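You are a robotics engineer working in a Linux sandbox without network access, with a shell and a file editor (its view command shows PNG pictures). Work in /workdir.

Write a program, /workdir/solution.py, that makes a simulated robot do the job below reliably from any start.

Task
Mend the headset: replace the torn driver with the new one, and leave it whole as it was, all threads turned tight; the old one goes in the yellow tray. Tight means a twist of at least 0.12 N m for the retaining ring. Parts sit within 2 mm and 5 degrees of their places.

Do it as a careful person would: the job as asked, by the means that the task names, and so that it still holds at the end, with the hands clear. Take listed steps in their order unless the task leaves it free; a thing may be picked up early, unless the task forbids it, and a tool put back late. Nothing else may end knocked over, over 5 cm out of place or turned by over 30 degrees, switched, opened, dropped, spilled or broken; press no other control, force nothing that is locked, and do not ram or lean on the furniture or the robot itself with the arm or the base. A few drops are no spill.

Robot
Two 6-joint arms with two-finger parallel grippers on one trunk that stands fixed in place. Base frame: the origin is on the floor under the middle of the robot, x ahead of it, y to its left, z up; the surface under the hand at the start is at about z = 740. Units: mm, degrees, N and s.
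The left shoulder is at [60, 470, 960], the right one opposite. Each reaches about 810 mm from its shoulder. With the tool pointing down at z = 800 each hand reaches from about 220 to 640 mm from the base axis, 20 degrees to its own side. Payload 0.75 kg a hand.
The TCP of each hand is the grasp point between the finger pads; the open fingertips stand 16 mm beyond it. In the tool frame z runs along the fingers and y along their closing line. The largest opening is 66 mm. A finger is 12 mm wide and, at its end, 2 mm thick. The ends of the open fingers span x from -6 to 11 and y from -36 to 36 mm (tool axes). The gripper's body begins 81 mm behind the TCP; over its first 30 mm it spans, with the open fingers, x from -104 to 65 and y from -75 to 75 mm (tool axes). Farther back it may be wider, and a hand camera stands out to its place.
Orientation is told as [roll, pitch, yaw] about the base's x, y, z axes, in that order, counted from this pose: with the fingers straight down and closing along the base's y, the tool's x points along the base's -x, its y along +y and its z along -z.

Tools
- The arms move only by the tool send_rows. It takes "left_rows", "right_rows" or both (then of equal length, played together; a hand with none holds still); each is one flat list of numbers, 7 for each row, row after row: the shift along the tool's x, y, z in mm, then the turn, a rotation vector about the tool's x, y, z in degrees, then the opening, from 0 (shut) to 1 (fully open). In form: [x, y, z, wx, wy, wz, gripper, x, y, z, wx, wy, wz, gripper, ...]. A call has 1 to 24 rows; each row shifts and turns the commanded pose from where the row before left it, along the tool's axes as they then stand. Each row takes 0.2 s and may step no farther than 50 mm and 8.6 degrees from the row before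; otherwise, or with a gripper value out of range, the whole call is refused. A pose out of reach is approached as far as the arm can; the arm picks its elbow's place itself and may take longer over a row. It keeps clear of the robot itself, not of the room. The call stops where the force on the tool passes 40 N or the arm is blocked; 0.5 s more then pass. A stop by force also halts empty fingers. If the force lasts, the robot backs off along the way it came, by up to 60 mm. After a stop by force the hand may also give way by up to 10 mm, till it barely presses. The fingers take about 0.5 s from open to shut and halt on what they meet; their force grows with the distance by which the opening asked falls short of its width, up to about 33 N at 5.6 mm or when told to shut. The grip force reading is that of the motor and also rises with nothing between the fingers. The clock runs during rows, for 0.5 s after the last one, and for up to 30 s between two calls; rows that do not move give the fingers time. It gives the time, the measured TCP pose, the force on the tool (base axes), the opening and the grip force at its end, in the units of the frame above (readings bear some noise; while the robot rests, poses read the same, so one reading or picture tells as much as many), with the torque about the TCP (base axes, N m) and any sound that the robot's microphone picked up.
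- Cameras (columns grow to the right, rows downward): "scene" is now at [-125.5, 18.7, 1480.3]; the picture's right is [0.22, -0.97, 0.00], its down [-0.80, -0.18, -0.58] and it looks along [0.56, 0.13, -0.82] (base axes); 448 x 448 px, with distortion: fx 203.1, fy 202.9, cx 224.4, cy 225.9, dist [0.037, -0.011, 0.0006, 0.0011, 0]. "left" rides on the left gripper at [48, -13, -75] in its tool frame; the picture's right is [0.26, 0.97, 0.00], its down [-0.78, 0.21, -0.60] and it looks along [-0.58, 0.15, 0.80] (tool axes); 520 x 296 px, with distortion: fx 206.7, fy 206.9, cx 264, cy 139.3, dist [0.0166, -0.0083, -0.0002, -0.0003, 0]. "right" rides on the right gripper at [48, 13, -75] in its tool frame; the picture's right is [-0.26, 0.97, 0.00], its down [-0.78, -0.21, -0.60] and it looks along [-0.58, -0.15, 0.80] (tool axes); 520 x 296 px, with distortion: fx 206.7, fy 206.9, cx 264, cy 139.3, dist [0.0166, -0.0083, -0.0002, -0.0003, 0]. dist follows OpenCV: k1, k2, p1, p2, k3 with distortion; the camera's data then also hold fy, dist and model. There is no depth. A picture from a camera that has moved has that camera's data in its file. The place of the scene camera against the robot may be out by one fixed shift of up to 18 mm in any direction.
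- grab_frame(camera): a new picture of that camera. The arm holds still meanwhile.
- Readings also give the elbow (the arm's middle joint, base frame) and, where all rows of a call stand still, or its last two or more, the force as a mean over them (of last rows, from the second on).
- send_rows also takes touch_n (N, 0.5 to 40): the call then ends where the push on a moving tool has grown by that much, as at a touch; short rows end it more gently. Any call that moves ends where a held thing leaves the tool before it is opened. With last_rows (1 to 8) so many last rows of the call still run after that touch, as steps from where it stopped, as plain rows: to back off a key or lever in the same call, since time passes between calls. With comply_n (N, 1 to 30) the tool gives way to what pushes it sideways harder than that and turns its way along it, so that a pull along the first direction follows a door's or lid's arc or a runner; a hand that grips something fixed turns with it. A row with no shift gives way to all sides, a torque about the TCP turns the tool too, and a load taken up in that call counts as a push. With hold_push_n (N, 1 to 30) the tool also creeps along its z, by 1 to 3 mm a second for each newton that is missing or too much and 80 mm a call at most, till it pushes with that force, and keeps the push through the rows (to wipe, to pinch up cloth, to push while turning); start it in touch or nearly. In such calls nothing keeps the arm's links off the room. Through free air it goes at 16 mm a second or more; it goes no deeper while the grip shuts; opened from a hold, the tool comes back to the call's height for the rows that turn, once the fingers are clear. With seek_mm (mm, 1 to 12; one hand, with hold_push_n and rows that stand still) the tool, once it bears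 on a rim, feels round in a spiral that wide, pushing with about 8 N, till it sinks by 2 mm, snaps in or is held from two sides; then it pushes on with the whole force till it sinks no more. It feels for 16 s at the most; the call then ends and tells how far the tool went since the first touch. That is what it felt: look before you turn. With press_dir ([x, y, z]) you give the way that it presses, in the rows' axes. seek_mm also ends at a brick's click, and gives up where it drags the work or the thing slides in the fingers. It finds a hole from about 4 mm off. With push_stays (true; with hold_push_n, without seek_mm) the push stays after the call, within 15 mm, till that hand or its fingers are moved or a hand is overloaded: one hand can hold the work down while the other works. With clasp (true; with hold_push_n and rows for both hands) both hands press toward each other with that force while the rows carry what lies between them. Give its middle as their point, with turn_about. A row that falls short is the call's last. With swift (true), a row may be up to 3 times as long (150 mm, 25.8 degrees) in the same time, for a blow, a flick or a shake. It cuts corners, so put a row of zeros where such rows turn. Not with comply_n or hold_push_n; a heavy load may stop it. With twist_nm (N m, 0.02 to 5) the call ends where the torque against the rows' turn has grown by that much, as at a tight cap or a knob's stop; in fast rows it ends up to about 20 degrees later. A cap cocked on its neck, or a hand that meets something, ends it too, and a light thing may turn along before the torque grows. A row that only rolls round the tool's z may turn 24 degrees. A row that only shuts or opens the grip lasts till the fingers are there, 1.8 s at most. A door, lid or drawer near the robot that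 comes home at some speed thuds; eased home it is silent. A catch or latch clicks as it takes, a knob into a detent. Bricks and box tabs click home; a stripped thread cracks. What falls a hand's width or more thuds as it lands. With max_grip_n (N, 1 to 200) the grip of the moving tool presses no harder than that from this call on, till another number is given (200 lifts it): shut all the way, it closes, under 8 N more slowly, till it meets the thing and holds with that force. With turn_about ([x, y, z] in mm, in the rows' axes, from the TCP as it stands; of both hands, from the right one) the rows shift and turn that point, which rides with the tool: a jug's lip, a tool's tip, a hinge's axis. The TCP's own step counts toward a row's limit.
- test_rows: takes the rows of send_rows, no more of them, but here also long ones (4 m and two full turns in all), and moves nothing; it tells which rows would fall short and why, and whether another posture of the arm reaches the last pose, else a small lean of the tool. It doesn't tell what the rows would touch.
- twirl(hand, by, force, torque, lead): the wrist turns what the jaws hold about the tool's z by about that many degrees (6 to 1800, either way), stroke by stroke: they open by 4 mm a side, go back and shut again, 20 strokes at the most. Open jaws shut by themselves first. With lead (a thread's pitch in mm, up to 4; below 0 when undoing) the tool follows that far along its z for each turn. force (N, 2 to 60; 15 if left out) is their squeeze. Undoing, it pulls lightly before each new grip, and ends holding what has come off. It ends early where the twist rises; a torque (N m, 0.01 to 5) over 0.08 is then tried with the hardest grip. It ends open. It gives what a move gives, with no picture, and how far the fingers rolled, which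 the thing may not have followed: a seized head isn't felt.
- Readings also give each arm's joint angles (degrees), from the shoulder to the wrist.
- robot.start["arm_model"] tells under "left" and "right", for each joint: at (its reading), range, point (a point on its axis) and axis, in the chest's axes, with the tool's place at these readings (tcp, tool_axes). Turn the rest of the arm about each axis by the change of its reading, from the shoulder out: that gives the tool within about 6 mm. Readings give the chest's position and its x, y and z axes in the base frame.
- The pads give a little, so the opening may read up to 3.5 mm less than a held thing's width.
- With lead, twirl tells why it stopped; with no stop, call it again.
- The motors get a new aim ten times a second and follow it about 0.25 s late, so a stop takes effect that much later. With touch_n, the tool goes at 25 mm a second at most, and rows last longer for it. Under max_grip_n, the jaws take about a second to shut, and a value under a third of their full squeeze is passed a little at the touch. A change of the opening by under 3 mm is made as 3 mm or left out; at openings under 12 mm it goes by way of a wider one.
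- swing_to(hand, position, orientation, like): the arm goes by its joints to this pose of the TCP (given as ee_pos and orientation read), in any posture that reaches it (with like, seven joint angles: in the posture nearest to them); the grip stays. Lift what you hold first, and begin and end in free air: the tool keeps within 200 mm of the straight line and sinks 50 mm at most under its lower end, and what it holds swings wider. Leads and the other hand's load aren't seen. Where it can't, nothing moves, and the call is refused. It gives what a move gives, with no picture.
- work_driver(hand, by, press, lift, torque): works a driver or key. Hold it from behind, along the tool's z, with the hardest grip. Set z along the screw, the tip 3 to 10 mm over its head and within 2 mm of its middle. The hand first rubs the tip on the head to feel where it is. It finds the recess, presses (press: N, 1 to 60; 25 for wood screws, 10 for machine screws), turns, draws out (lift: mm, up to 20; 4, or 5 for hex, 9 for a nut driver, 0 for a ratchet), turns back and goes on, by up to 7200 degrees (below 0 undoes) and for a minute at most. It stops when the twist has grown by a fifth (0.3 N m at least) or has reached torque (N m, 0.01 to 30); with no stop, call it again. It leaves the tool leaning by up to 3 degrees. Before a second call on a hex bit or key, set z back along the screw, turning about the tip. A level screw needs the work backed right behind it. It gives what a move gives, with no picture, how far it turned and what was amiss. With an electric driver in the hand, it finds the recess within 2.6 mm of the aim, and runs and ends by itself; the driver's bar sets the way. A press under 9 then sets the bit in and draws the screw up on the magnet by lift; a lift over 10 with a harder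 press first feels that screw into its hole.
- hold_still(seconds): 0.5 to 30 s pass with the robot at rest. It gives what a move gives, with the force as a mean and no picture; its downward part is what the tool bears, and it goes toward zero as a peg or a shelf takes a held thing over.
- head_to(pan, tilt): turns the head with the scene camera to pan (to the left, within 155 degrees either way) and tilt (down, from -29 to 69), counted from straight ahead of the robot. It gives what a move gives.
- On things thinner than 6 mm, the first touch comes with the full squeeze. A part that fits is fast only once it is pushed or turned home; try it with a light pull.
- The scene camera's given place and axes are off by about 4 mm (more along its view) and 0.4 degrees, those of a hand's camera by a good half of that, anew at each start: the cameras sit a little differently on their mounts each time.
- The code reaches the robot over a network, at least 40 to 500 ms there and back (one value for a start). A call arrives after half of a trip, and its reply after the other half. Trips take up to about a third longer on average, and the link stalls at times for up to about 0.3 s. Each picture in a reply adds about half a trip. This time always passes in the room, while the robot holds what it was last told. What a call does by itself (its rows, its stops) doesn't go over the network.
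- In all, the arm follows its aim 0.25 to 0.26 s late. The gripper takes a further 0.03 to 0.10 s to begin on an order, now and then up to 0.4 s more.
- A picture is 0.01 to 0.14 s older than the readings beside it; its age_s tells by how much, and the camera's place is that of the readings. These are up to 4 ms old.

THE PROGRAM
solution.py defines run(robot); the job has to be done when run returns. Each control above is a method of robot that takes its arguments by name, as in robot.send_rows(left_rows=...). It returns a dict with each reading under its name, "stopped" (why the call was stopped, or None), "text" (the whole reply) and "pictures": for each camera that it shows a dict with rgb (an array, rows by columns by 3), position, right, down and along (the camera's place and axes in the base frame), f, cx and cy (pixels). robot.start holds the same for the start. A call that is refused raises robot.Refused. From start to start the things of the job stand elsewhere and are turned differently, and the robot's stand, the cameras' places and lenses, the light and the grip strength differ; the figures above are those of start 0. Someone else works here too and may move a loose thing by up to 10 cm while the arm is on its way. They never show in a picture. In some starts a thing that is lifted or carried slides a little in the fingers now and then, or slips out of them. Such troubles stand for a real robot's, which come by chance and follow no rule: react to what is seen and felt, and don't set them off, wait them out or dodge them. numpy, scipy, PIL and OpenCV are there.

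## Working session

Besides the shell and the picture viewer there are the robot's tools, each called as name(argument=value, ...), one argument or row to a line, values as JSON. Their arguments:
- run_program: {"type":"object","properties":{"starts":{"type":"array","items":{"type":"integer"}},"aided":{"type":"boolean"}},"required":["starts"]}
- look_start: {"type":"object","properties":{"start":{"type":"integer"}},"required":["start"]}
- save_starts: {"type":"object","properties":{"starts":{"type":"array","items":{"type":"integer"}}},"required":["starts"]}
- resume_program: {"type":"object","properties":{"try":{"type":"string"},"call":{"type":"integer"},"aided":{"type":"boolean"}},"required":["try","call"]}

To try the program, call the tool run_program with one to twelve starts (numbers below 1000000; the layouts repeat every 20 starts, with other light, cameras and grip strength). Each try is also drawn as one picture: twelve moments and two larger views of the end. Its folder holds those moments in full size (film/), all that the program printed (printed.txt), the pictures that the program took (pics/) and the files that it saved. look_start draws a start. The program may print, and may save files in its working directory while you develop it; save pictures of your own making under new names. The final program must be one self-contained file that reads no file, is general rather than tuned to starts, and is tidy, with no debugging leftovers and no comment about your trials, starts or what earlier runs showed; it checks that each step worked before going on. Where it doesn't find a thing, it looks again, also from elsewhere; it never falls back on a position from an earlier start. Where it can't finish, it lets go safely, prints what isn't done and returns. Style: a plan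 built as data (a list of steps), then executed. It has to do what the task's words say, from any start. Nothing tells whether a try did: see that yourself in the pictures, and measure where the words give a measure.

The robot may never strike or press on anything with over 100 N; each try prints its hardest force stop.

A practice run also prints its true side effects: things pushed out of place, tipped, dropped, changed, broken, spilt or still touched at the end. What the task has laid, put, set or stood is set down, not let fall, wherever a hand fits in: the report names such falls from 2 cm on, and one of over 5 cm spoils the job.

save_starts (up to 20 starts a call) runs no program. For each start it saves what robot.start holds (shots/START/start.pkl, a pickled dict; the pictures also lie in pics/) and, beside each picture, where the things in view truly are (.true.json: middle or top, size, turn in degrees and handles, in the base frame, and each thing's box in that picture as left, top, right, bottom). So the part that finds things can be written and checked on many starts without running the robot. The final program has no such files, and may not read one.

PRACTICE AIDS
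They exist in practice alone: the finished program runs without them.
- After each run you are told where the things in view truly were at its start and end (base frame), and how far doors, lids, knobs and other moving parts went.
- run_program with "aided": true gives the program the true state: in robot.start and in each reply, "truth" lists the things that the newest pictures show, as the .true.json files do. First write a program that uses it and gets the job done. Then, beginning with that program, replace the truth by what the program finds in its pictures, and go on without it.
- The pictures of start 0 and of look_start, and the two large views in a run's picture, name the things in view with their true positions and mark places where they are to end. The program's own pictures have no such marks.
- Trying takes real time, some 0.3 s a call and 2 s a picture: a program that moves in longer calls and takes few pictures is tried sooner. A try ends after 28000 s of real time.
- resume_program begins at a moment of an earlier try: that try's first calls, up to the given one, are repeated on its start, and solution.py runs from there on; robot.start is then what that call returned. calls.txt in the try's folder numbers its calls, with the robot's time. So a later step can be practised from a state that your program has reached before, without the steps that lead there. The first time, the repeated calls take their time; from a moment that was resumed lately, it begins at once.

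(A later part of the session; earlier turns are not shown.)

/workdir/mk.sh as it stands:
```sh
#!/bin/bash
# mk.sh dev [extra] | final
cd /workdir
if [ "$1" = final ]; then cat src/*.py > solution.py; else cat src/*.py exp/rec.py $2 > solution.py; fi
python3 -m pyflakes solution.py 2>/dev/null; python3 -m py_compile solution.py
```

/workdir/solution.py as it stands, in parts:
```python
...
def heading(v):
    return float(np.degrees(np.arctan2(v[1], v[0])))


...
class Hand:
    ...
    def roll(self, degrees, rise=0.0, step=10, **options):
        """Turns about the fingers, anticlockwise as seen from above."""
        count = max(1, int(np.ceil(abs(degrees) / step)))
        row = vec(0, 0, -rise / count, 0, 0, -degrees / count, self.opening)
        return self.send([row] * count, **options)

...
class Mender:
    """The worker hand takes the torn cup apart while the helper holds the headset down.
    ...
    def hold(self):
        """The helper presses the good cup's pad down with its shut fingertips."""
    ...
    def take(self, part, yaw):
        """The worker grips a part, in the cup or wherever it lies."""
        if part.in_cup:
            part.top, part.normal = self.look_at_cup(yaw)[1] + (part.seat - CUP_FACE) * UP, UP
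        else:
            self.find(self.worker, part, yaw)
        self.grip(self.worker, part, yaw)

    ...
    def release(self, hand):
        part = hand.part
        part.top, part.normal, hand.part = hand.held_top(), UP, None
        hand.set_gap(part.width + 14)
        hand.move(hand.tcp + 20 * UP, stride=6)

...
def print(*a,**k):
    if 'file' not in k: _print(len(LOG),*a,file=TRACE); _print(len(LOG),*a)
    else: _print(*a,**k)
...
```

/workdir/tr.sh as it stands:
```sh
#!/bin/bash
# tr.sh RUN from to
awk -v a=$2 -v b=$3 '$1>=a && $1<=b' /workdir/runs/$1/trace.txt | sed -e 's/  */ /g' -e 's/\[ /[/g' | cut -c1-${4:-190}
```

```bash
cd /workdir && ./tr.sh 025_start124 300 345 170 | grep -v "move" ; echo; ./tr.sh 025_start128 300 322 170 | grep -v move; echo;  ./tr.sh 025_start135 277 298 170 | grep -v move
```

```text
300 look l [342.1 40.9 829.1] new[351,43,767]/-23/0 reta[351,43,771]/-55/0 ear[323,257,753]/-97/0 torn[476,-251,752]/-123/0
300 sight cup_face 189 0.97 [342.16 41.05 764.95] [-0.1 0.1]
300 sight ring 112 1.0 [342.13 41.14 778.46] [-0.9 -0.1]
300 seated retaining ring (0.09032631003768177, np.float64(0.1102668130084794))
300 done: screw the retaining ring tight
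301 push 18.0 err [-0.19 -0.34 -0.02] r p [354. -57.1 802.8] tilt 42.8 lag [-0.02 2.1 1.35 -1.72 -0.85 -0.43] F [-0.4 -1.6 25.7] Tz -0.03 gap 0.0
304 look l [342.4 40.4 830.6] new[351,43,767]/-23/0 reta[351,43,771]/-55/0 ear[323,257,753]/-97/0 torn[476,-251,752]/-123/0
304 sight cup_face 188 0.96 [342.18 40.94 764.69] [-0.1 0.1]
307 look l [316.2 256.6 831. ] new[351,43,767]/-23/0 reta[351,43,771]/-55/0 ear[323,257,753]/-97/0 torn[476,-251,752]/-123/0
307 sight pad 112 0.98 [313.76 254.84 765.88] [0.2 -2. ]
311 settle 3 calls, err [0.67 -0.6 -0.59]
313 look l [320.9 292.8 786. ] new[351,43,767]/-23/0 reta[351,43,771]/-55/0 ear[323,257,753]/-97/0 torn[476,-251,752]/-123/0
313 sight pad 76 0.92 [314.38 255.33 766.07] [-0.9 -2. ]
316 settle 2 calls, err [0.09 -0.1 0.42]
317 gap 0 l p [320.2 292.8 773.4] tilt 0.4 lag [0.34 -1.25 0.27 -0.04 -0.35 0.48] F [3.8 -1.2 -0.5] Tz -0.03 gap 18.5
325 settle 5 calls, err [0.2 -0.03 0.53]
327 look l [349.4 79.4 815. ] new[351,43,767]/-23/0 reta[351,43,771]/-55/0 ear[351,42,795]/-98/0 torn[476,-251,752]/-123/0
327 sight pad 39 0.64 [342.55 40.91 806.74] [0.5 -2.9]
329 push 3 err [-1.71 0.14 -0.31] l p [347.9 79.6 798.8] tilt 2.7 lag [-0.15 -0.19 -0.26 -0.15 -0.37 0.23] F [-3.7 4. 6.9] Tz 0.12 gap 19.6
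330 push 3 err [-3.03 0.27 -0.41] l p [347.9 79.6 798.7] tilt 2.7 lag [-0.33 -0.05 -0.46 -0.17 -0.21 0.43] F [-5.5 6.6 5.4] Tz -0.1 gap 19.6
331 push 3 err [-4.06 0.29 -0.38] l p [348.2 79.4 798.7] tilt 2.9 lag [-0.46 -0.1 -0.52 -0.19 -0.49 0.24] F [-7. 7.4 5.7] Tz -0.05 gap 19.6
332 push 3 err [-5.01 0.14 -0.35] l p [348.4 79.2 798.8] tilt 3.0 lag [-0.52 -0.15 -0.44 -0.29 -0.84 0.15] F [-8.5 9.3 7.6] Tz 0.02 gap 19.6
333 push 3 err [-5.43 -0.22 -0.38] l p [349. 78.9 798.7] tilt 2.9 lag [-0.62 -0.03 -0.5 -0.25 -0.55 -0.1 ] F [-5.2 2.8 7.7] Tz 0.03 gap 19.6
339 look l [338.5 40.1 829.6] new[351,43,767]/-23/0 reta[351,43,771]/-55/0 ear[349,41,779]/-99/2 torn[476,-251,752]/-123/0
339 sight cup_face 24 0.12 [341.14 51.06 765.76] [0. -0.]
339 sight ring_in_pad 74 1.0 [342.68 41.13 777.72] [-0.2 -0.2]
339 sight pad_on_cup 83 0.97 [340.1 39.12 792.12] [0.8 -1.4]
339 seated ear pad (3.2719885057344014, np.float64(2.7028515695424176))
339 trouble (press the ear pad on): the ear pad lies beside its place
340 push 18.0 err [-0. -0.14 -0.03] r p [354.2 -56.9 802.8] tilt 42.9 lag [0.02 2.05 1.39 -1.87 -0.9 -0.16] F [-0.3 -0.5 25.7] Tz -0.03 gap 0.0
343 look l [339.3 40.1 829.4] new[351,43,767]/-23/0 reta[351,43,771]/-55/0 ear[349,41,779]/-99/2 torn[476,-251,752]/-123/0
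343 sight cup_face 17 0.09 [343.53 52.21 766.53] [0. 0.]
343 sight ring_in_pad 73 0.99 [342.67 41.1 777.72] [-0.2 -0.2]

300 look l [354.2 156.1 828.3] new[357,152,767]/-115/0 reta[356,152,771]/-48/0 ear[474,419,753]/-88/0 torn[437,-177,752]/-82/0
300 sight cup_face 184 0.97 [354.8 156.66 764.9 ] [0. 0.3]
300 sight ring 114 1.0 [354.77 156.72 778.39] [-0.5 -0.3]
300 seated retaining ring (0.06544371978604466, np.float64(0.08865060571054073))
300 done: screw the retaining ring tight
301 push 18.0 err [0.16 -0.18 0.18] r p [380.6 48.4 803.3] tilt 42.8 lag [-0.02 2.15 2.06 -2.54 -0.67 -0.03] F [-0.1 -0.8 26.7] Tz -0.03 gap 0.0
304 look l [353.9 157.7 829.1] new[357,152,767]/-115/0 reta[357,152,771]/-48/0 ear[474,419,753]/-88/0 torn[437,-177,752]/-82/0
304 sight cup_face 184 0.97 [354.92 156.62 765. ] [-0. 0.2]
307 look l [468.3 427. 827.9] new[357,152,767]/-115/0 reta[357,152,771]/-48/0 ear[474,419,753]/-88/0 torn[437,-177,752]/-82/0
307 sight pad 110 0.94 [469.03 423.89 764.45] [0.8 -2.1]
310 settle 2 calls, err [-0.7 -0.2 -0.35]
312 look l [470.3 462.6 784.9] new[357,152,767]/-115/0 reta[357,152,771]/-48/0 ear[523,431,753]/-88/0 torn[437,-177,752]/-82/0
312 sight ear pad None
312 trouble (press the ear pad on): the ear pad is not where it was
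315 push 18.0 err [0.16 -0.07 0.3 ] r p [380.6 48.5 803.4] tilt 42.8 lag [-0.06 2.18 2.01 -2.55 -0.58 0.14] F [-0.9 -0.7 25.1] Tz -0.04 gap 0.0
319 look l [355.2 155.1 828.7] new[357,152,767]/-115/0 reta[357,152,771]/-48/0 ear[523,431,753]/-88/0 torn[437,-177,752]/-82/0
319 sight cup_face 185 0.96 [354.98 156.68 765.01] [-0.1 0.2]
322 look l [469.1 427.1 830.6] new[357,152,767]/-115/0 reta[357,152,771]/-48/0 ear[523,431,753]/-88/0 torn[437,-177,752]/-82/0
322 sight pad 148 0.98 [518.51 437.29 764.82] [0.1 -0.6]

277 look l [355.5 189.3 829.9] new[364,191,767]/-77/0 reta[364,191,771]/-68/0 ear[406,520,753]/-106/0 torn[477,-133,752]/-90/0
277 sight cup_face 187 0.99 [355.74 188.36 765.18] [0.1 0.2]
277 sight ring 110 0.96 [355.61 188.35 778.81] [-0.4 -0.8]
277 seated retaining ring (0.12702771509510066, np.float64(0.23876380992373925))
277 done: screw the retaining ring tight
278 push 18.0 err [-0.12 1.05 -0.44] r p [363.5 90. 802.5] tilt 42.5 lag [-0.43 2.06 2.38 -1.27 -0.42 -0.73] F [-1.2 -0.2 23.6] Tz -0.2 gap 0.0
281 look l [356.8 186.8 829.4] new[364,191,767]/-77/0 reta[364,191,771]/-68/0 ear[406,520,753]/-106/0 torn[477,-133,752]/-90/0
281 sight cup_face 186 0.98 [355.8 188.26 765.15] [0. 0.2]
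284 look l [402.2 513.7 828.7] new[364,191,767]/-77/0 reta[364,191,771]/-68/0 ear[406,520,753]/-106/0 torn[477,-133,752]/-90/0
284 sight pad 104 0.95 [399.63 514.12 766.49] [-0.3 -1.9]
288 settle 3 calls, err [0.7 -0.85 1.59]
290 look l [414.5 550. 789.1] new[364,191,767]/-77/0 reta[364,191,771]/-68/0 ear[460,589,753]/-116/0 torn[477,-133,752]/-90/0
290 sight ear pad None
290 trouble (press the ear pad on): the ear pad is not where it was
293 push 18.0 err [-0.12 0.95 -0.44] r p [363.5 89.9 802.5] tilt 42.5 lag [-0.41 2.08 2.35 -1.28 -0.42 -0.7 ] F [-0.5 -0.6 22.8] Tz -0.13 gap 0.0
297 look l [357. 188.2 829.5] new[364,191,767]/-77/0 reta[364,191,771]/-68/0 ear[460,589,753]/-116/0 torn[477,-133,752]/-90/0
297 sight cup_face 187 0.99 [355.93 188.03 765.02] [0.1 0.2]
```

```bash
cd /workdir && ./mk.sh final && md5sum solution.py && grep -nE "truth|open\(|pickle|trace|start [0-9]|import" solution.py; tail -45 solution.py
```

```text
f2c3892077bf7fc407b81a3fdd49f11b  solution.py
7:import contextlib
8:import itertools
10:import cv2
11:import numpy as np
12:from scipy import ndimage
13:from scipy.optimize import least_squares
14:from scipy.spatial.transform import Rotation
            with contextlib.suppress(Trouble, self.robot.Refused):
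                if hand.part:
                    self.release(hand)
                elif hand.tcp[2] < CLEAR_HEIGHT - 15:
                    hand.set_gap(max(hand.gap + 14, 30))
                    hand.move(hand.tcp + 20 * UP, stride=6)


def attempt(job, name, step, tries=5):
    for _ in range(tries):
        try:
            step()
            job.troubles = 0
            print("done:", name)
            return True
        except (Trouble, job.robot.Refused) as trouble:
            print(f"trouble ({name}): {trouble}")
            job.recover()
    return False


def run(robot):
    job = Mender(robot)
    # Each step: what it is, what does it, and whether the later steps depend on it.
    plan = [
        ("find the headset and the trays", job.survey, True),
        ("calibrate the working arm", lambda: job.calibrate(job.worker), True),
        ("calibrate the helping arm", lambda: job.calibrate(job.helper), True),
        ("pull off the ear pad", job.pull_off_pad, True),
        ("unscrew the retaining ring", job.unscrew_ring, True),
        ("take out the torn driver", job.take_out_torn_driver, True),
        ("put the torn driver in the yellow tray", job.bin_torn_driver, False),
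        ("seat the new driver", job.seat_new_driver, True),
        ("screw the retaining ring tight", job.screw_on_ring, True),
        ("press the ear pad on", job.press_on_pad, True),
    ]
    undone = []
    for number, (name, step, needed) in enumerate(plan):
        if not attempt(job, name, step):
            undone += [entry[0] for entry in plan[number:]] if needed else [name]
            if needed:
                break
    if not attempt(job, "take the hands away", job.clear_hands):
        undone.append("take the hands away")
    print("not done: " + "; ".join(undone) if undone else "the headset is mended")
```

run_program(
  starts=[200,201,202,203,204,205,206,207,208,209,210,211],
  aided=false,
)

```text
start 200: the program ran to its end; ended at 440 s after 340 calls; force stops 0; side effects: none; picture: runs/026_start200/film.png
truly, at the start (base frame, mm): studio headset middle [453.0, 65.0, 753.0], turned -104.0 degrees; new driver middle [514.0, 335.0, 754.0], turned 156.0 degrees; good driver middle [373.0, 21.0, 767.0], turned -104.0 degrees; retaining ring middle [403.0, 142.0, 771.0], turned -104.0 degrees; ear pad middle [403.0, 142.0, 777.0], turned -104.0 degrees; retaining ring middle [373.0, 21.0, 771.0], turned -104.0 degrees; ear pad middle [373.0, 21.0, 777.0], turned -104.0 degrees; torn driver middle [403.0, 142.0, 767.0], turned -104.0 degrees; scrap top [449.0, -178.0, 744.0], turned -80.0 degrees; yellow tray middle [449.0, -178.0, 754.0], turned -80.0 degrees; blue spares tray middle [501.0, 303.0, 745.0], turned -71.0 degrees
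truly, at the end (base frame, mm): studio headset middle [452.0, 64.0, 753.0], turned -105.0 degrees; new driver middle [403.0, 140.0, 767.0], turned 74.0 degrees; good driver middle [372.0, 21.0, 767.0], turned -105.0 degrees; retaining ring middle [403.0, 141.0, 771.0], turned -68.0 degrees; ear pad middle [403.0, 141.0, 777.0], turned -103.0 degrees; retaining ring middle [372.0, 21.0, 771.0], turned -105.0 degrees; ear pad middle [372.0, 21.0, 777.0], turned -105.0 degrees; torn driver middle [447.0, -178.0, 752.0], turned -93.0 degrees; scrap top [450.0, -177.0, 744.0], turned -80.0 degrees; blue spares tray middle [501.0, 303.0, 745.0], turned -71.0 degrees; yellow tray middle [450.0, -177.0, 754.0], turned -80.0 degrees; orange plug middle [351.0, -571.0, 746.0], turned 0.0 degrees; orange plug middle [391.0, -571.0, 746.0], turned 0.0 degrees; red plug middle [465.0, -571.0, 746.0], turned 0.0 degrees; yellow plug middle [539.0, -571.0, 746.0], turned 0.0 degrees; blue plug middle [573.0, -571.0, 746.0], turned 0.0 degrees
done: find the headset and the trays
done: calibrate the working arm
done: calibrate the helping arm
done: pull off the ear pad
done: unscrew the retaining ring
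done: take out the torn driver
done: put the torn driver in the yellow tray
done: seat the new driver
done: screw the retaining ring tight
done: press the ear pad on
done: take the hands away
the headset is mended

start 201: the program ran to its end; ended at 590 s after 384 calls; force stops 0; side effects: none; picture: runs/026_start201/film.png
truly, at the start (base frame, mm): studio headset middle [506.0, -46.0, 753.0], turned -98.0 degrees; new driver middle [469.0, 218.0, 754.0], turned -112.0 degrees; good driver middle [431.0, -98.0, 767.0], turned -98.0 degrees; retaining ring middle [448.0, 25.0, 771.0], turned -98.0 degrees; ear pad middle [448.0, 25.0, 777.0], turned -98.0 degrees; retaining ring middle [431.0, -98.0, 771.0], turned -98.0 degrees; ear pad middle [431.0, -98.0, 777.0], turned -98.0 degrees; torn driver middle [448.0, 25.0, 767.0], turned -98.0 degrees; scrap top [523.0, -299.0, 744.0], turned -110.0 degrees; yellow tray middle [523.0, -299.0, 754.0], turned -110.0 degrees; blue spares tray middle [469.0, 218.0, 745.0], turned -112.0 degrees; headset leaflet middle [764.0, -36.0, 873.0], turned -89.0 degrees
truly, at the end (base frame, mm): studio headset middle [505.0, -43.0, 753.0], turned -97.0 degrees; new driver middle [446.0, 26.0, 767.0], turned 165.0 degrees; good driver middle [431.0, -97.0, 767.0], turned -97.0 degrees; retaining ring middle [446.0, 26.0, 771.0], turned -60.0 degrees; ear pad middle [446.0, 26.0, 777.0], turned -96.0 degrees; retaining ring middle [431.0, -97.0, 771.0], turned -97.0 degrees; ear pad middle [431.0, -97.0, 777.0], turned -97.0 degrees; torn driver middle [520.0, -297.0, 752.0], turned -118.0 degrees; scrap top [523.0, -299.0, 744.0], turned -110.0 degrees; blue spares tray middle [468.0,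 218.0, 745.0], turned -112.0 degrees; yellow tray middle [523.0, -299.0, 754.0], turned -110.0 degrees; orange plug middle [351.0, -671.0, 746.0], turned 0.0 degrees; orange plug middle [391.0, -671.0, 746.0], turned 0.0 degrees; red plug middle [425.0, -671.0, 746.0], turned 0.0 degrees; red plug middle [465.0, -671.0, 746.0], turned 0.0 degrees; yellow plug middle [499.0, -671.0, 746.0], turned 0.0 degrees
done: find the headset and the trays
done: calibrate the working arm
done: calibrate the helping arm
done: pull off the ear pad
done: unscrew the retaining ring
done: take out the torn driver
done: put the torn driver in the yellow tray
done: seat the new driver
done: screw the retaining ring tight
done: press the ear pad on
done: take the hands away
the headset is mended

start 202: the program ran to its end; ended at 424 s after 335 calls; force stops 0; side effects: none; picture: runs/026_start202/film.png
truly, at the start (base frame, mm): studio headset middle [395.0, 36.0, 753.0], turned -90.0 degrees; new driver middle [352.0, 286.0, 754.0], turned 146.0 degrees; good driver middle [328.0, -26.0, 767.0], turned -90.0 degrees; retaining ring middle [328.0, 98.0, 771.0], turned -90.0 degrees; ear pad middle [328.0, 98.0, 777.0], turned -90.0 degrees; retaining ring middle [328.0, -26.0, 771.0], turned -90.0 degrees; ear pad middle [328.0, -26.0, 777.0], turned -90.0 degrees; torn driver middle [328.0, 98.0, 767.0], turned -90.0 degrees; scrap top [351.0, -171.0, 744.0], turned -80.0 degrees; yellow tray middle [351.0, -171.0, 754.0], turned -80.0 degrees; blue spares tray middle [326.0, 324.0, 745.0], turned -78.0 degrees; headset leaflet middle [674.0, 117.0, 873.0], turned -100.0 degrees
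truly, at the end (base frame, mm): studio headset middle [394.0, 37.0, 753.0], turned -90.0 degrees; new driver middle [327.0, 98.0, 767.0], turned 65.0 degrees; good driver middle [327.0, -26.0, 767.0], turned -90.0 degrees; retaining ring middle [327.0, 98.0, 771.0], turned -51.0 degrees; ear pad middle [327.0, 98.0, 777.0], turned -91.0 degrees; retaining ring middle [327.0, -26.0, 771.0], turned -90.0 degrees; ear pad middle [327.0, -26.0, 777.0], turned -90.0 degrees; torn driver middle [350.0, -172.0, 752.0], turned -79.0 degrees; scrap top [351.0, -171.0, 744.0], turned -80.0 degrees; blue spares tray middle [326.0, 324.0, 745.0], turned -78.0 degrees; yellow tray middle [351.0, -171.0, 754.0], turned -80.0 degrees; red plug middle [275.0, -571.0, 746.0], turned 0.0 degrees; orange plug middle [241.0, -571.0, 746.0], turned 0.0 degrees; red plug middle [315.0, -571.0, 746.0], turned 0.0 degrees; yellow plug middle [349.0, -571.0, 746.0], turned 0.0 degrees; orange plug middle [201.0, -571.0, 746.0], turned 0.0 degrees
done: find the headset and the trays
done: calibrate the working arm
done: calibrate the helping arm
done: pull off the ear pad
done: unscrew the retaining ring
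done: take out the torn driver
done: put the torn driver in the yellow tray
done: seat the new driver
done: screw the retaining ring tight
done: press the ear pad on
done: take the hands away
the headset is mended

start 203: the program ran to its end; ended at 494 s after 368 calls; force stops 0; side effects: none; picture: runs/026_start203/film.png
truly, at the start (base frame, mm): studio headset middle [413.0, 36.0, 753.0], turned -94.0 degrees; new driver middle [424.0, 265.0, 754.0], turned -78.0 degrees; good driver middle [342.0, -21.0, 767.0], turned -94.0 degrees; retaining ring middle [350.0, 102.0, 771.0], turned -94.0 degrees; ear pad middle [350.0, 102.0, 777.0], turned -94.0 degrees; retaining ring middle [342.0, -21.0, 771.0], turned -94.0 degrees; ear pad middle [342.0, -21.0, 777.0], turned -94.0 degrees; torn driver middle [350.0, 102.0, 767.0], turned -94.0 degrees; scrap top [392.0, -200.0, 744.0], turned -97.0 degrees; yellow tray middle [392.0, -200.0, 754.0], turned -97.0 degrees; blue spares tray middle [424.0, 265.0, 745.0], turned -78.0 degrees; headset leaflet middle [734.0, 50.0, 873.0], turned -77.0 degrees
truly, at the end (base frame, mm): studio headset middle [412.0, 35.0, 753.0], turned -93.0 degrees; new driver middle [349.0, 100.0, 767.0], turned -165.0 degrees; good driver middle [342.0, -23.0, 767.0], turned -93.0 degrees; retaining ring middle [349.0, 101.0, 771.0], turned -56.0 degrees; ear pad middle [349.0, 101.0, 777.0], turned -95.0 degrees; retaining ring middle [342.0, -23.0, 771.0], turned -93.0 degrees; ear pad middle [342.0, -23.0, 777.0], turned -93.0 degrees; torn driver middle [390.0, -200.0, 752.0], turned -98.0 degrees; scrap top [392.0, -200.0, 744.0], turned -97.0 degrees; blue spares tray middle [424.0, 265.0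, 745.0], turned -78.0 degrees; yellow tray middle [392.0, -200.0, 754.0], turned -97.0 degrees; orange plug middle [301.0, -621.0, 746.0], turned 0.0 degrees; orange plug middle [341.0, -621.0, 746.0], turned 0.0 degrees; red plug middle [375.0, -621.0, 746.0], turned 0.0 degrees; red plug middle [415.0, -621.0, 746.0], turned 0.0 degrees; yellow plug middle [449.0, -621.0, 746.0], turned 0.0 degrees
done: find the headset and the trays
done: calibrate the working arm
done: calibrate the helping arm
done: pull off the ear pad
done: unscrew the retaining ring
done: take out the torn driver
done: put the torn driver in the yellow tray
done: seat the new driver
trouble (screw the retaining ring tight): the retaining ring is not where it was
done: screw the retaining ring tight
done: press the ear pad on
done: take the hands away
the headset is mended

start 204: the program ran to its end; ended at 634 s after 409 calls; force stops 0; side effects: none; picture: runs/026_start204/film.png
truly, at the start (base frame, mm): studio headset middle [414.0, -24.0, 753.0], turned -95.0 degrees; new driver middle [430.0, 236.0, 754.0], turned 58.0 degrees; good driver middle [341.0, -79.0, 767.0], turned -95.0 degrees; retaining ring middle [353.0, 44.0, 771.0], turned -95.0 degrees; ear pad middle [353.0, 44.0, 777.0], turned -95.0 degrees; retaining ring middle [341.0, -79.0, 771.0], turned -95.0 degrees; ear pad middle [341.0, -79.0, 777.0], turned -95.0 degrees; torn driver middle [353.0, 44.0, 767.0], turned -95.0 degrees; scrap top [476.0, -252.0, 744.0], turned -115.0 degrees; yellow tray middle [476.0, -252.0, 754.0], turned -115.0 degrees; blue spares tray middle [465.0, 226.0, 745.0], turned -119.0 degrees; headset leaflet middle [705.0, -60.0, 873.0], turned -84.0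 degrees
truly, at the end (base frame, mm): studio headset middle [412.0, -23.0, 753.0], turned -95.0 degrees; new driver middle [351.0, 45.0, 767.0], turned -10.0 degrees; good driver middle [340.0, -79.0, 767.0], turned -95.0 degrees; retaining ring middle [351.0, 45.0, 771.0], turned -70.0 degrees; ear pad middle [351.0, 45.0, 777.0], turned -101.0 degrees; retaining ring middle [340.0, -79.0, 771.0], turned -95.0 degrees; ear pad middle [340.0, -79.0, 777.0], turned -95.0 degrees; torn driver middle [473.0, -250.0, 752.0], turned -124.0 degrees; scrap top [476.0, -251.0, 744.0], turned -115.0 degrees; yellow tray middle [476.0, -251.0, 754.0], turned -115.0 degrees; blue spares tray middle [463.0, 227.0, 745.0], turned -119.0 degrees; orange plug middle [301.0, -671.0, 746.0], turned 0.0 degrees; orange plug middle [341.0, -671.0, 746.0], turned 0.0 degrees; red plug middle [375.0, -671.0, 746.0], turned 0.0 degrees; red plug middle [415.0, -671.0, 746.0], turned 0.0 degrees; yellow plug middle [449.0, -671.0, 746.0], turned 0.0 degrees
done: find the headset and the trays
done: calibrate the working arm
done: calibrate the helping arm
done: pull off the ear pad
done: unscrew the retaining ring
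done: take out the torn driver
done: put the torn driver in the yellow tray
done: seat the new driver
done: screw the retaining ring tight
trouble (press the ear pad on): the ear pad lies beside its place
done: press the ear pad on
done: take the hands away
the headset is mended

start 205: the program ran to its end; ended at 427 s after 327 calls; force stops 0; side effects: none; picture: runs/026_start205/film.png
truly, at the start (base frame, mm): studio headset middle [409.0, 80.0, 753.0], turned -79.0 degrees; new driver middle [447.0, 275.0, 754.0], turned -62.0 degrees; good driver middle [355.0, 7.0, 767.0], turned -79.0 degrees; retaining ring middle [332.0, 129.0, 771.0], turned -79.0 degrees; ear pad middle [332.0, 129.0, 777.0], turned -79.0 degrees; retaining ring middle [355.0, 7.0, 771.0], turned -79.0 degrees; ear pad middle [355.0, 7.0, 777.0], turned -79.0 degrees; torn driver middle [332.0, 129.0, 767.0], turned -79.0 degrees; scrap top [441.0, -148.0, 744.0], turned -91.0 degrees; yellow tray middle [441.0, -148.0, 754.0], turned -91.0 degrees; blue spares tray middle [465.0, 301.0, 745.0], turned -110.0 degrees; headset leaflet middle [708.0, 86.0, 873.0], turned -73.0 degrees
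truly, at the end (base frame, mm): studio headset middle [408.0, 77.0, 753.0], turned -83.0 degrees; new driver middle [334.0, 130.0, 767.0], turned -146.0 degrees; good driver middle [350.0, 7.0, 767.0], turned -83.0 degrees; retaining ring middle [334.0, 130.0, 771.0], turned -46.0 degrees; ear pad middle [334.0, 130.0, 777.0], turned -78.0 degrees; retaining ring middle [350.0, 7.0, 771.0], turned -83.0 degrees; ear pad middle [350.0, 7.0, 777.0], turned -83.0 degrees; torn driver middle [436.0, -149.0, 752.0], turned -79.0 degrees; scrap top [440.0, -149.0, 744.0], turned -91.0 degrees; blue spares tray middle [465.0, 301.0, 745.0], turned -110.0 degrees; orange plug middle [301.0, -571.0, 746.0], turned 0.0 degrees; orange plug middle [341.0, -571.0, 746.0], turned 0.0 degrees; red plug middle [375.0, -571.0, 746.0], turned 0.0 degrees; yellow tray middle [440.0, -149.0, 754.0], turned -91.0 degrees; red plug middle [415.0, -571.0, 746.0], turned 0.0 degrees; yellow plug middle [449.0, -571.0, 746.0], turned 0.0 degrees
done: find the headset and the trays
done: calibrate the working arm
done: calibrate the helping arm
done: pull off the ear pad
done: unscrew the retaining ring
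done: take out the torn driver
done: put the torn driver in the yellow tray
done: seat the new driver
done: screw the retaining ring tight
done: press the ear pad on
done: take the hands away
the headset is mended

start 206: the program ran to its end; ended at 472 s after 352 calls; force stops 0; side effects: none; picture: runs/026_start206/film.png
truly, at the start (base frame, mm): studio headset middle [456.0, 142.0, 753.0], turned -99.0 degrees; new driver middle [475.0, 327.0, 754.0], turned -148.0 degrees; good driver middle [380.0, 91.0, 767.0], turned -99.0 degrees; retaining ring middle [400.0, 214.0, 771.0], turned -99.0 degrees; ear pad middle [400.0, 214.0, 777.0], turned -99.0 degrees; retaining ring middle [380.0, 91.0, 771.0], turned -99.0 degrees; ear pad middle [380.0, 91.0, 777.0], turned -99.0 degrees; torn driver middle [400.0, 214.0, 767.0], turned -99.0 degrees; scrap top [489.0, -134.0, 744.0], turned -81.0 degrees; yellow tray middle [489.0, -134.0, 754.0], turned -81.0 degrees; blue spares tray middle [501.0, 366.0, 745.0], turned -81.0 degrees; headset leaflet middle [786.0, 125.0, 873.0], turned -103.0 degrees
truly, at the end (base frame, mm): studio headset middle [454.0, 142.0, 753.0], turned -98.0 degrees; new driver middle [396.0, 213.0, 767.0], turned 122.0 degrees; good driver middle [379.0, 91.0, 767.0], turned -98.0 degrees; retaining ring middle [397.0, 213.0, 771.0], turned -72.0 degrees; ear pad middle [397.0, 213.0, 777.0], turned -101.0 degrees; retaining ring middle [379.0, 90.0, 771.0], turned -98.0 degrees; ear pad middle [379.0, 90.0, 777.0], turned -98.0 degrees; torn driver middle [487.0, -136.0, 752.0], turned -91.0 degrees; scrap top [489.0, -134.0, 744.0], turned -81.0 degrees; orange plug middle [351.0, -521.0,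 746.0], turned 0.0 degrees; orange plug middle [391.0, -521.0, 746.0], turned 0.0 degrees; blue spares tray middle [501.0, 366.0, 745.0], turned -81.0 degrees; red plug middle [425.0, -521.0, 746.0], turned 0.0 degrees; red plug middle [465.0, -521.0, 746.0], turned 0.0 degrees; yellow plug middle [499.0, -521.0, 746.0], turned 0.0 degrees; yellow tray middle [489.0, -134.0, 754.0], turned -81.0 degrees
done: find the headset and the trays
done: calibrate the working arm
done: calibrate the helping arm
done: pull off the ear pad
done: unscrew the retaining ring
done: take out the torn driver
done: put the torn driver in the yellow tray
done: seat the new driver
done: screw the retaining ring tight
done: press the ear pad on
done: take the hands away
the headset is mended

start 207: the program ran to its end; ended at 452 s after 342 calls; force stops 0; side effects: none; picture: runs/026_start207/film.png
truly, at the start (base frame, mm): studio headset middle [505.0, 54.0, 753.0], turned -103.0 degrees; new driver middle [470.0, 306.0, 754.0], turned 8.0 degrees; good driver middle [426.0, 9.0, 767.0], turned -103.0 degrees; retaining ring middle [454.0, 130.0, 771.0], turned -103.0 degrees; ear pad middle [454.0, 130.0, 777.0], turned -103.0 degrees; retaining ring middle [426.0, 9.0, 771.0], turned -103.0 degrees; ear pad middle [426.0, 9.0, 777.0], turned -103.0 degrees; torn driver middle [454.0, 130.0, 767.0], turned -103.0 degrees; scrap top [502.0, -183.0, 744.0], turned -67.0 degrees; yellow tray middle [502.0, -183.0, 754.0], turned -67.0 degrees; blue spares tray middle [446.0, 296.0, 745.0], turned -96.0 degrees
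truly, at the end (base frame, mm): studio headset middle [504.0, 54.0, 753.0], turned -102.0 degrees; new driver middle [452.0, 129.0, 767.0], turned -73.0 degrees; good driver middle [425.0, 8.0, 767.0], turned -102.0 degrees; retaining ring middle [452.0, 129.0, 771.0], turned -67.0 degrees; ear pad middle [452.0, 129.0, 777.0], turned -104.0 degrees; retaining ring middle [425.0, 8.0, 771.0], turned -102.0 degrees; ear pad middle [425.0, 8.0, 777.0], turned -102.0 degrees; torn driver middle [500.0, -181.0, 752.0], turned -79.0 degrees; scrap top [502.0, -182.0, 744.0], turned -67.0 degrees; blue spares tray middle [445.0, 296.0, 745.0], turned -96.0 degrees; orange plug middle [351.0, -571.0, 746.0], turned 0.0 degrees; orange plug middle [391.0, -571.0, 746.0], turned 0.0 degrees; yellow tray middle [502.0, -182.0, 754.0], turned -67.0 degrees; yellow plug middle [499.0, -571.0, 746.0], turned 0.0 degrees; yellow plug middle [539.0, -571.0, 746.0], turned 0.0 degrees; blue plug middle [573.0, -571.0, 746.0], turned 0.0 degrees
done: find the headset and the trays
done: calibrate the working arm
done: calibrate the helping arm
done: pull off the ear pad
done: unscrew the retaining ring
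done: take out the torn driver
done: put the torn driver in the yellow tray
done: seat the new driver
done: screw the retaining ring tight
done: press the ear pad on
done: take the hands away
the headset is mended

start 208: the program ran to its end; ended at 438 s after 330 calls; force stops 0; side effects: none; picture: runs/026_start208/film.png
truly, at the start (base frame, mm): studio headset middle [425.0, 93.0, 753.0], turned -88.0 degrees; new driver middle [442.0, 293.0, 754.0], turned -37.0 degrees; good driver middle [360.0, 29.0, 767.0], turned -88.0 degrees; retaining ring middle [356.0, 153.0, 771.0], turned -88.0 degrees; ear pad middle [356.0, 153.0, 777.0], turned -88.0 degrees; retaining ring middle [360.0, 29.0, 771.0], turned -88.0 degrees; ear pad middle [360.0, 29.0, 777.0], turned -88.0 degrees; torn driver middle [356.0, 153.0, 767.0], turned -88.0 degrees; scrap top [440.0, -179.0, 744.0], turned -83.0 degrees; yellow tray middle [440.0, -179.0, 754.0], turned -83.0 degrees; blue spares tray middle [412.0, 294.0, 745.0], turned -100.0 degrees
truly, at the end (base frame, mm): studio headset middle [426.0, 93.0, 753.0], turned -89.0 degrees; new driver middle [359.0, 154.0, 767.0], turned -117.0 degrees; good driver middle [360.0, 30.0, 767.0], turned -89.0 degrees; retaining ring middle [358.0, 154.0, 771.0], turned -65.0 degrees; ear pad middle [358.0, 154.0, 777.0], turned -89.0 degrees; retaining ring middle [360.0, 30.0, 771.0], turned -89.0 degrees; ear pad middle [360.0, 30.0, 777.0], turned -89.0 degrees; torn driver middle [439.0, -178.0, 752.0], turned -81.0 degrees; scrap top [440.0, -179.0, 744.0], turned -83.0 degrees; blue spares tray middle [412.0, 294.0, 745.0], turned -100.0 degrees; yellow tray middle [440.0, -179.0, 754.0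], turned -83.0 degrees; orange plug middle [301.0, -571.0, 746.0], turned 0.0 degrees; orange plug middle [341.0, -571.0, 746.0], turned 0.0 degrees; red plug middle [375.0, -571.0, 746.0], turned 0.0 degrees; yellow plug middle [449.0, -571.0, 746.0], turned 0.0 degrees; blue plug middle [523.0, -571.0, 746.0], turned 0.0 degrees
done: find the headset and the trays
done: calibrate the working arm
done: calibrate the helping arm
done: pull off the ear pad
done: unscrew the retaining ring
done: take out the torn driver
done: put the torn driver in the yellow tray
done: seat the new driver
done: screw the retaining ring tight
done: press the ear pad on
done: take the hands away
the headset is mended

start 209: the program ran to its end; ended at 488 s after 336 calls; force stops 0; side effects: none; picture: runs/026_start209/film.png
truly, at the start (base frame, mm): studio headset middle [383.0, 47.0, 753.0], turned -94.0 degrees; new driver middle [326.0, 229.0, 754.0], turned -174.0 degrees; good driver middle [313.0, -11.0, 767.0], turned -94.0 degrees; retaining ring middle [320.0, 113.0, 771.0], turned -94.0 degrees; ear pad middle [320.0, 113.0, 777.0], turned -94.0 degrees; retaining ring middle [313.0, -11.0, 771.0], turned -94.0 degrees; ear pad middle [313.0, -11.0, 777.0], turned -94.0 degrees; torn driver middle [320.0, 113.0, 767.0], turned -94.0 degrees; scrap top [335.0, -222.0, 744.0], turned -92.0 degrees; yellow tray middle [335.0, -222.0, 754.0], turned -92.0 degrees; blue spares tray middle [294.0, 260.0, 745.0], turned -96.0 degrees; headset leaflet middle [660.0, -20.0, 873.0], turned -84.0 degrees
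truly, at the end (base frame, mm): studio headset middle [384.0, 48.0, 753.0], turned -93.0 degrees; new driver middle [320.0, 114.0, 767.0], turned 105.0 degrees; good driver middle [313.0, -10.0, 767.0], turned -93.0 degrees; retaining ring middle [320.0, 114.0, 771.0], turned -55.0 degrees; ear pad middle [320.0, 114.0, 777.0], turned -98.0 degrees; retaining ring middle [313.0, -10.0, 771.0], turned -93.0 degrees; ear pad middle [313.0, -10.0, 777.0], turned -93.0 degrees; torn driver middle [332.0, -223.0, 752.0], turned -96.0 degrees; scrap top [335.0, -222.0, 744.0], turned -92.0 degrees; blue spares tray middle [294.0, 260.0, 745.0], turned -96.0 degrees; yellow tray middle [335.0, -222.0, 754.0], turned -92.0 degrees; red plug middle [275.0, -621.0, 746.0], turned 0.0 degrees; orange plug middle [241.0, -621.0, 746.0], turned 0.0 degrees; red plug middle [315.0, -621.0, 746.0], turned 0.0 degrees; yellow plug middle [349.0, -621.0, 746.0], turned 0.0 degrees; orange plug middle [201.0, -621.0, 746.0], turned 0.0 degrees
done: find the headset and the trays
done: calibrate the working arm
done: calibrate the helping arm
done: pull off the ear pad
done: unscrew the retaining ring
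done: take out the torn driver
done: put the torn driver in the yellow tray
done: seat the new driver
done: screw the retaining ring tight
done: press the ear pad on
done: take the hands away
the headset is mended

start 210: the program ran to its end; ended at 510 s after 340 calls; force stops 0; side effects: none; picture: runs/026_start210/film.png
truly, at the start (base frame, mm): studio headset middle [418.0, 27.0, 753.0], turned -100.0 degrees; new driver middle [469.0, 289.0, 754.0], turned 86.0 degrees; good driver middle [342.0, -22.0, 767.0], turned -100.0 degrees; retaining ring middle [363.0, 100.0, 771.0], turned -100.0 degrees; ear pad middle [363.0, 100.0, 777.0], turned -100.0 degrees; retaining ring middle [342.0, -22.0, 771.0], turned -100.0 degrees; ear pad middle [342.0, -22.0, 777.0], turned -100.0 degrees; torn driver middle [363.0, 100.0, 767.0], turned -100.0 degrees; scrap top [396.0, -207.0, 744.0], turned -90.0 degrees; yellow tray middle [396.0, -207.0, 754.0], turned -90.0 degrees; blue spares tray middle [455.0, 266.0, 745.0], turned -117.0 degrees; headset leaflet middle [689.0, 68.0, 873.0], turned -81.0 degrees
truly, at the end (base frame, mm): studio headset middle [418.0, 28.0, 753.0], turned -99.0 degrees; new driver middle [362.0, 100.0, 767.0], turned 6.0 degrees; good driver middle [342.0, -22.0, 767.0], turned -99.0 degrees; retaining ring middle [362.0, 100.0, 771.0], turned -78.0 degrees; ear pad middle [362.0, 100.0, 777.0], turned -102.0 degrees; retaining ring middle [342.0, -22.0, 771.0], turned -99.0 degrees; ear pad middle [342.0, -22.0, 777.0], turned -99.0 degrees; torn driver middle [395.0, -207.0, 752.0], turned -101.0 degrees; scrap top [397.0, -207.0, 744.0], turned -90.0 degrees; yellow tray middle [397.0, -207.0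, 754.0], turned -90.0 degrees; blue spares tray middle [455.0, 266.0, 745.0], turned -117.0 degrees; orange plug middle [301.0, -621.0, 746.0], turned 0.0 degrees; orange plug middle [341.0, -621.0, 746.0], turned 0.0 degrees; red plug middle [375.0, -621.0, 746.0], turned 0.0 degrees; red plug middle [415.0, -621.0, 746.0], turned 0.0 degrees; yellow plug middle [449.0, -621.0, 746.0], turned 0.0 degrees
done: find the headset and the trays
done: calibrate the working arm
done: calibrate the helping arm
done: pull off the ear pad
done: unscrew the retaining ring
done: take out the torn driver
done: put the torn driver in the yellow tray
done: seat the new driver
done: screw the retaining ring tight
done: press the ear pad on
done: take the hands away
the headset is mended

start 211: the program ran to its end; ended at 515 s after 323 calls; force stops 0; side effects: none; picture: runs/026_start211/film.png
truly, at the start (base frame, mm): studio headset middle [389.0, 116.0, 753.0], turned -80.0 degrees; new driver middle [449.0, 377.0, 754.0], turned 78.0 degrees; good driver middle [334.0, 43.0, 767.0], turned -80.0 degrees; retaining ring middle [313.0, 166.0, 771.0], turned -80.0 degrees; ear pad middle [313.0, 166.0, 777.0], turned -80.0 degrees; retaining ring middle [334.0, 43.0, 771.0], turned -80.0 degrees; ear pad middle [334.0, 43.0, 777.0], turned -80.0 degrees; torn driver middle [313.0, 166.0, 767.0], turned -80.0 degrees; scrap top [428.0, -121.0, 744.0], turned -125.0 degrees; yellow tray middle [428.0, -121.0, 754.0], turned -125.0 degrees; blue spares tray middle [472.0, 348.0, 745.0], turned -101.0 degrees
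truly, at the end (base frame, mm): studio headset middle [388.0, 115.0, 753.0], turned -80.0 degrees; new driver middle [311.0, 165.0, 767.0], turned -3.0 degrees; good driver middle [333.0, 42.0, 767.0], turned -80.0 degrees; retaining ring middle [312.0, 165.0, 771.0], turned -42.0 degrees; ear pad middle [312.0, 165.0, 777.0], turned -83.0 degrees; retaining ring middle [333.0, 42.0, 771.0], turned -80.0 degrees; ear pad middle [333.0, 42.0, 777.0], turned -80.0 degrees; torn driver middle [424.0, -120.0, 752.0], turned -115.0 degrees; scrap top [428.0, -121.0, 744.0], turned -125.0 degrees; orange plug middle [301.0, -521.0, 746.0], turned 0.0 degrees; orange plug middle [341.0, -521.0, 746.0], turned 0.0 degrees; blue spares tray middle [472.0, 348.0, 745.0], turned -101.0 degrees; red plug middle [375.0, -521.0, 746.0], turned 0.0 degrees; red plug middle [415.0, -521.0, 746.0], turned 0.0 degrees; yellow plug middle [449.0, -521.0, 746.0], turned 0.0 degrees; yellow tray middle [428.0, -121.0, 754.0], turned -125.0 degrees
done: find the headset and the trays
done: calibrate the working arm
done: calibrate the helping arm
done: pull off the ear pad
done: unscrew the retaining ring
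done: take out the torn driver
done: put the torn driver in the yellow tray
done: seat the new driver
done: screw the retaining ring tight
done: press the ear pad on
done: take the hands away
the headset is mended
```

```bash
cd /workdir && cp solution.py solution_final26.py && ls exp && cat > exp/breakaway.py <<'E'

# ---- experiment: twist needed to loosen the ring, before and after the job
def breakaway(job, tag):
    w = job.worker
    job.hold()
    yaw = 45 * w.side - 40
    job.take(job.ring, yaw)
    out = []
    for k in range(22):
        w.roll(2 if k < 14 else 5)
        out.append('%.0f:%d' % (heading(-w.axes[:, 0]) - yaw, round(100 * w.twist)))
    print(tag, *out)
    job.release(w)
_unscrew = Mender.unscrew_ring
def unscrew(job):
    breakaway(job, 'BEFORE'); _unscrew(job)
Mender.unscrew_ring = unscrew
def after(job):
    breakaway(job, 'AFTER ')
    breakaway(job, 'LOOSE ')
Mender.press_on_pad = after
E
./mk.sh dev exp/breakaway.py
```

```text
common.py
e10.py
e7.py
e8.py
e9.py
rec.py
```

run_program(
  starts=[102,103,121],
  aided=true,
)

```text
start 102: the program ran to its end; ended at 505 s after 399 calls; force stops 0; side effects: none; picture: runs/027_start102/film.png
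truly, at the start (base frame, mm): studio headset middle [395.0, 36.0, 753.0], turned -90.0 degrees; new driver middle [352.0, 286.0, 754.0], turned 146.0 degrees; good driver middle [328.0, -26.0, 767.0], turned -90.0 degrees; retaining ring middle [328.0, 98.0, 771.0], turned -90.0 degrees; ear pad middle [328.0, 98.0, 777.0], turned -90.0 degrees; retaining ring middle [328.0, -26.0, 771.0], turned -90.0 degrees; ear pad middle [328.0, -26.0, 777.0], turned -90.0 degrees; torn driver middle [328.0, 98.0, 767.0], turned -90.0 degrees; scrap top [351.0, -171.0, 744.0], turned -80.0 degrees; yellow tray middle [351.0, -171.0, 754.0], turned -80.0 degrees; blue spares tray middle [325.0, 324.0, 745.0], turned -78.0 degrees; headset leaflet middle [674.0, 117.0, 873.0], turned -100.0 degrees
truly, at the end (base frame, mm): studio headset middle [394.0, 35.0, 753.0], turned -90.0 degrees; new driver middle [326.0, 96.0, 767.0], turned 65.0 degrees; good driver middle [328.0, -27.0, 767.0], turned -90.0 degrees; retaining ring middle [327.0, 96.0, 773.0], turned 152.0 degrees; ear pad middle [469.0, 260.0, 753.0], turned -90.0 degrees; retaining ring middle [327.0, -28.0, 771.0], turned -90.0 degrees; ear pad middle [327.0, -28.0, 777.0], turned -90.0 degrees; torn driver middle [348.0, -172.0, 752.0], turned -79.0 degrees; scrap top [351.0, -171.0, 744.0], turned -80.0 degrees; blue spares tray middle [325.0, 324.0, 745.0], turned -78.0 degrees; yellow tray middle [351.0, -171.0, 754.0], turned -80.0 degrees; red plug middle [275.0, -571.0, 746.0], turned 0.0 degrees; orange plug middle [241.0, -571.0, 746.0], turned 0.0 degrees; red plug middle [315.0, -571.0, 746.0], turned 0.0 degrees; orange plug middle [201.0, -571.0, 746.0], turned 0.0 degrees; yellow plug middle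 [349.0, -571.0, 746.0], turned 0.0 degrees
1 done: find the headset and the trays
14 done: calibrate the working arm
29 done: calibrate the helping arm
60 done: pull off the ear pad
92 BEFORE 1:-37 3:-36 5:-32 7:-35 9:-28 11:-30 13:-33 15:-23 17:-30 19:-19 21:-15 23:-24 25:-9 27:-8 32:-16 37:-12 42:-11 47:-11 52:-12 58:-11 62:-7 67:-10
127 done: unscrew the retaining ring
159 done: take out the torn driver
199 done: put the torn driver in the yellow tray
258 done: seat the new driver
323 done: screw the retaining ring tight
356 AFTER  1:-38 3:-37 5:-32 7:-37 9:-36 11:-28 13:-31 15:-28 17:-24 19:-23 21:-22 23:-20 25:-22 27:-14 32:-13 38:-7 42:-18 47:-18 52:-13 57:-10 62:-12 67:-19
392 LOOSE  1:-11 3:-10 5:-8 7:-10 9:-9 11:-8 13:-12 15:-12 17:-11 20:-10 21:-11 23:-12 25:-13 27:-11 32:-17 37:-13 42:-13 48:-13 52:-10 58:-16 62:-11 67:-9
394 done: press the ear pad on
399 done: take the hands away
399 the headset is mended

start 103: the program ran to its end; ended at 501 s after 410 calls; force stops 0; side effects: none; picture: runs/027_start103/film.png
truly, at the start (base frame, mm): studio headset middle [413.0, 36.0, 753.0], turned -94.0 degrees; new driver middle [424.0, 265.0, 754.0], turned -78.0 degrees; good driver middle [342.0, -21.0, 767.0], turned -94.0 degrees; retaining ring middle [350.0, 102.0, 771.0], turned -94.0 degrees; ear pad middle [350.0, 102.0, 777.0], turned -94.0 degrees; retaining ring middle [342.0, -21.0, 771.0], turned -94.0 degrees; ear pad middle [342.0, -21.0, 777.0], turned -94.0 degrees; torn driver middle [350.0, 102.0, 767.0], turned -94.0 degrees; scrap top [392.0, -200.0, 744.0], turned -97.0 degrees; blue spares tray middle [424.0, 265.0, 745.0], turned -78.0 degrees; yellow tray middle [392.0, -200.0, 754.0], turned -97.0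 degrees; headset leaflet middle [734.0, 50.0, 873.0], turned -77.0 degrees
truly, at the end (base frame, mm): studio headset middle [411.0, 37.0, 753.0], turned -93.0 degrees; new driver middle [348.0, 102.0, 767.0], turned -158.0 degrees; good driver middle [341.0, -22.0, 767.0], turned -93.0 degrees; retaining ring middle [348.0, 102.0, 773.0], turned 150.0 degrees; ear pad middle [313.0, 624.0, 753.0], turned -94.0 degrees; retaining ring middle [341.0, -22.0, 771.0], turned -93.0 degrees; ear pad middle [341.0, -22.0, 777.0], turned -93.0 degrees; torn driver middle [389.0, -200.0, 752.0], turned -98.0 degrees; scrap top [392.0, -200.0, 744.0], turned -97.0 degrees; blue spares tray middle [424.0, 266.0, 745.0], turned -78.0 degrees; yellow tray middle [392.0, -200.0, 754.0], turned -97.0 degrees; orange plug middle [301.0, -621.0, 746.0], turned 0.0 degrees; orange plug middle [341.0, -621.0, 746.0], turned 0.0 degrees; red plug middle [375.0, -621.0, 746.0], turned 0.0 degrees; red plug middle [415.0, -621.0, 746.0], turned 0.0 degrees; yellow plug middle [449.0, -621.0, 746.0], turned 0.0 degrees
1 done: find the headset and the trays
15 done: calibrate the working arm
28 done: calibrate the helping arm
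61 done: pull off the ear pad
95 BEFORE 1:-28 3:-28 5:-36 7:-33 9:-29 11:-30 13:-21 15:-23 17:-22 19:-23 21:-20 23:-21 25:-22 27:-17 32:-16 37:-17 42:-13 47:-17 52:-13 57:-18 62:-15 67:-9
131 done: unscrew the retaining ring
172 done: take out the torn driver
209 done: put the torn driver in the yellow tray
263 done: seat the new driver
338 done: screw the retaining ring tight
369 AFTER  1:-33 3:-35 5:-37 7:-36 9:-33 12:-34 14:-26 16:-30 18:-23 20:-20 22:-24 24:-19 26:-23 28:-17 33:-18 38:-18 43:-17 48:-15 53:-15 58:-9 63:-17 68:-8
403 LOOSE  2:-7 4:-11 6:-10 8:-10 10:-19 12:-12 14:-18 16:-14 18:-18 20:-17 22:-11 24:-16 26:-17 28:-17 33:-18 38:-12 43:-17 48:-12 53:-10 58:-12 63:-19 68:-14
405 done: press the ear pad on
410 done: take the hands away
410 the headset is mended

start 121: the program ran to its end; ended at 645 s after 493 calls; force stops 0; side effects: none; picture: runs/027_start121/film.png
truly, at the start (base frame, mm): studio headset middle [506.0, -46.0, 753.0], turned -98.0 degrees; new driver middle [469.0, 218.0, 754.0], turned -112.0 degrees; good driver middle [431.0, -98.0, 767.0], turned -98.0 degrees; retaining ring middle [448.0, 25.0, 771.0], turned -98.0 degrees; ear pad middle [448.0, 25.0, 777.0], turned -98.0 degrees; retaining ring middle [431.0, -98.0, 771.0], turned -98.0 degrees; ear pad middle [431.0, -98.0, 777.0], turned -98.0 degrees; torn driver middle [448.0, 25.0, 767.0], turned -98.0 degrees; scrap top [523.0, -299.0, 744.0], turned -110.0 degrees; blue spares tray middle [469.0, 218.0, 745.0], turned -112.0 degrees; yellow tray middle [523.0, -299.0, 754.0], turned -110.0 degrees; headset leaflet middle [764.0, -36.0, 873.0], turned -89.0 degrees
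truly, at the end (base frame, mm): studio headset middle [505.0, -44.0, 753.0], turned -97.0 degrees; new driver middle [446.0, 26.0, 767.0], turned 167.0 degrees; good driver middle [431.0, -97.0, 767.0], turned -97.0 degrees; retaining ring middle [446.0, 26.0, 773.0], turned -148.0 degrees; ear pad middle [375.0, 341.0, 753.0], turned -97.0 degrees; retaining ring middle [431.0, -97.0, 771.0], turned -97.0 degrees; ear pad middle [431.0, -97.0, 777.0], turned -96.0 degrees; torn driver middle [518.0, -297.0, 752.0], turned -102.0 degrees; scrap top [523.0, -299.0, 744.0], turned -110.0 degrees; blue spares tray middle [469.0, 218.0, 745.0], turned -112.0 degrees; yellow tray middle [523.0, -299.0, 754.0], turned -110.0 degrees; orange plug middle [351.0, -671.0, 746.0], turned 0.0 degrees; orange plug middle [391.0, -671.0, 746.0], turned 0.0 degrees; red plug middle [425.0, -671.0, 746.0], turned 0.0 degrees; red plug middle [465.0, -671.0, 746.0], turned 0.0 degrees; yellow plug middle [499.0, -671.0, 746.0], turned 0.0 degrees
1 done: find the headset and the trays
15 done: calibrate the working arm
28 done: calibrate the helping arm
66 done: pull off the ear pad
101 BEFORE 2:-36 3:-34 6:-34 8:-36 9:-31 11:-31 13:-27 15:-23 17:-24 20:-22 21:-20 24:-19 26:-18 27:-18 33:-14 38:-14 43:-18 48:-12 53:-13 58:-15 63:-11 68:-11
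127 trouble (unscrew the retaining ring): the fingers missed the retaining ring
162 BEFORE 1:-10 3:-13 5:-14 7:-15 9:-10 11:-9 13:-13 15:-16 17:-12 19:-13 21:-10 23:-14 25:-11 27:-14 32:-13 37:-12 42:-16 47:-11 52:-13 57:-11 62:-10 67:-13
204 done: unscrew the retaining ring
238 done: take out the torn driver
279 done: put the torn driver in the yellow tray
333 done: seat the new driver
414 done: screw the retaining ring tight
451 AFTER  2:-30 4:-31 6:-27 8:-27 9:-26 12:-22 14:-20 16:-23 18:-18 20:-20 22:-14 24:-11 26:-15 28:-12 33:-12 38:-14 43:-11 48:-13 53:-10 58:-13 63:-11 68:-14
486 LOOSE  1:-9 3:-10 5:-11 7:-13 9:-17 11:-15 13:-12 15:-14 17:-13 19:-14 21:-14 23:-17 25:-13 27:-13 32:-11 37:-14 42:-14 47:-15 52:-13 57:-13 62:-14 67:-7
488 done: press the ear pad on
493 done: take the hands away
493 the headset is mended
```

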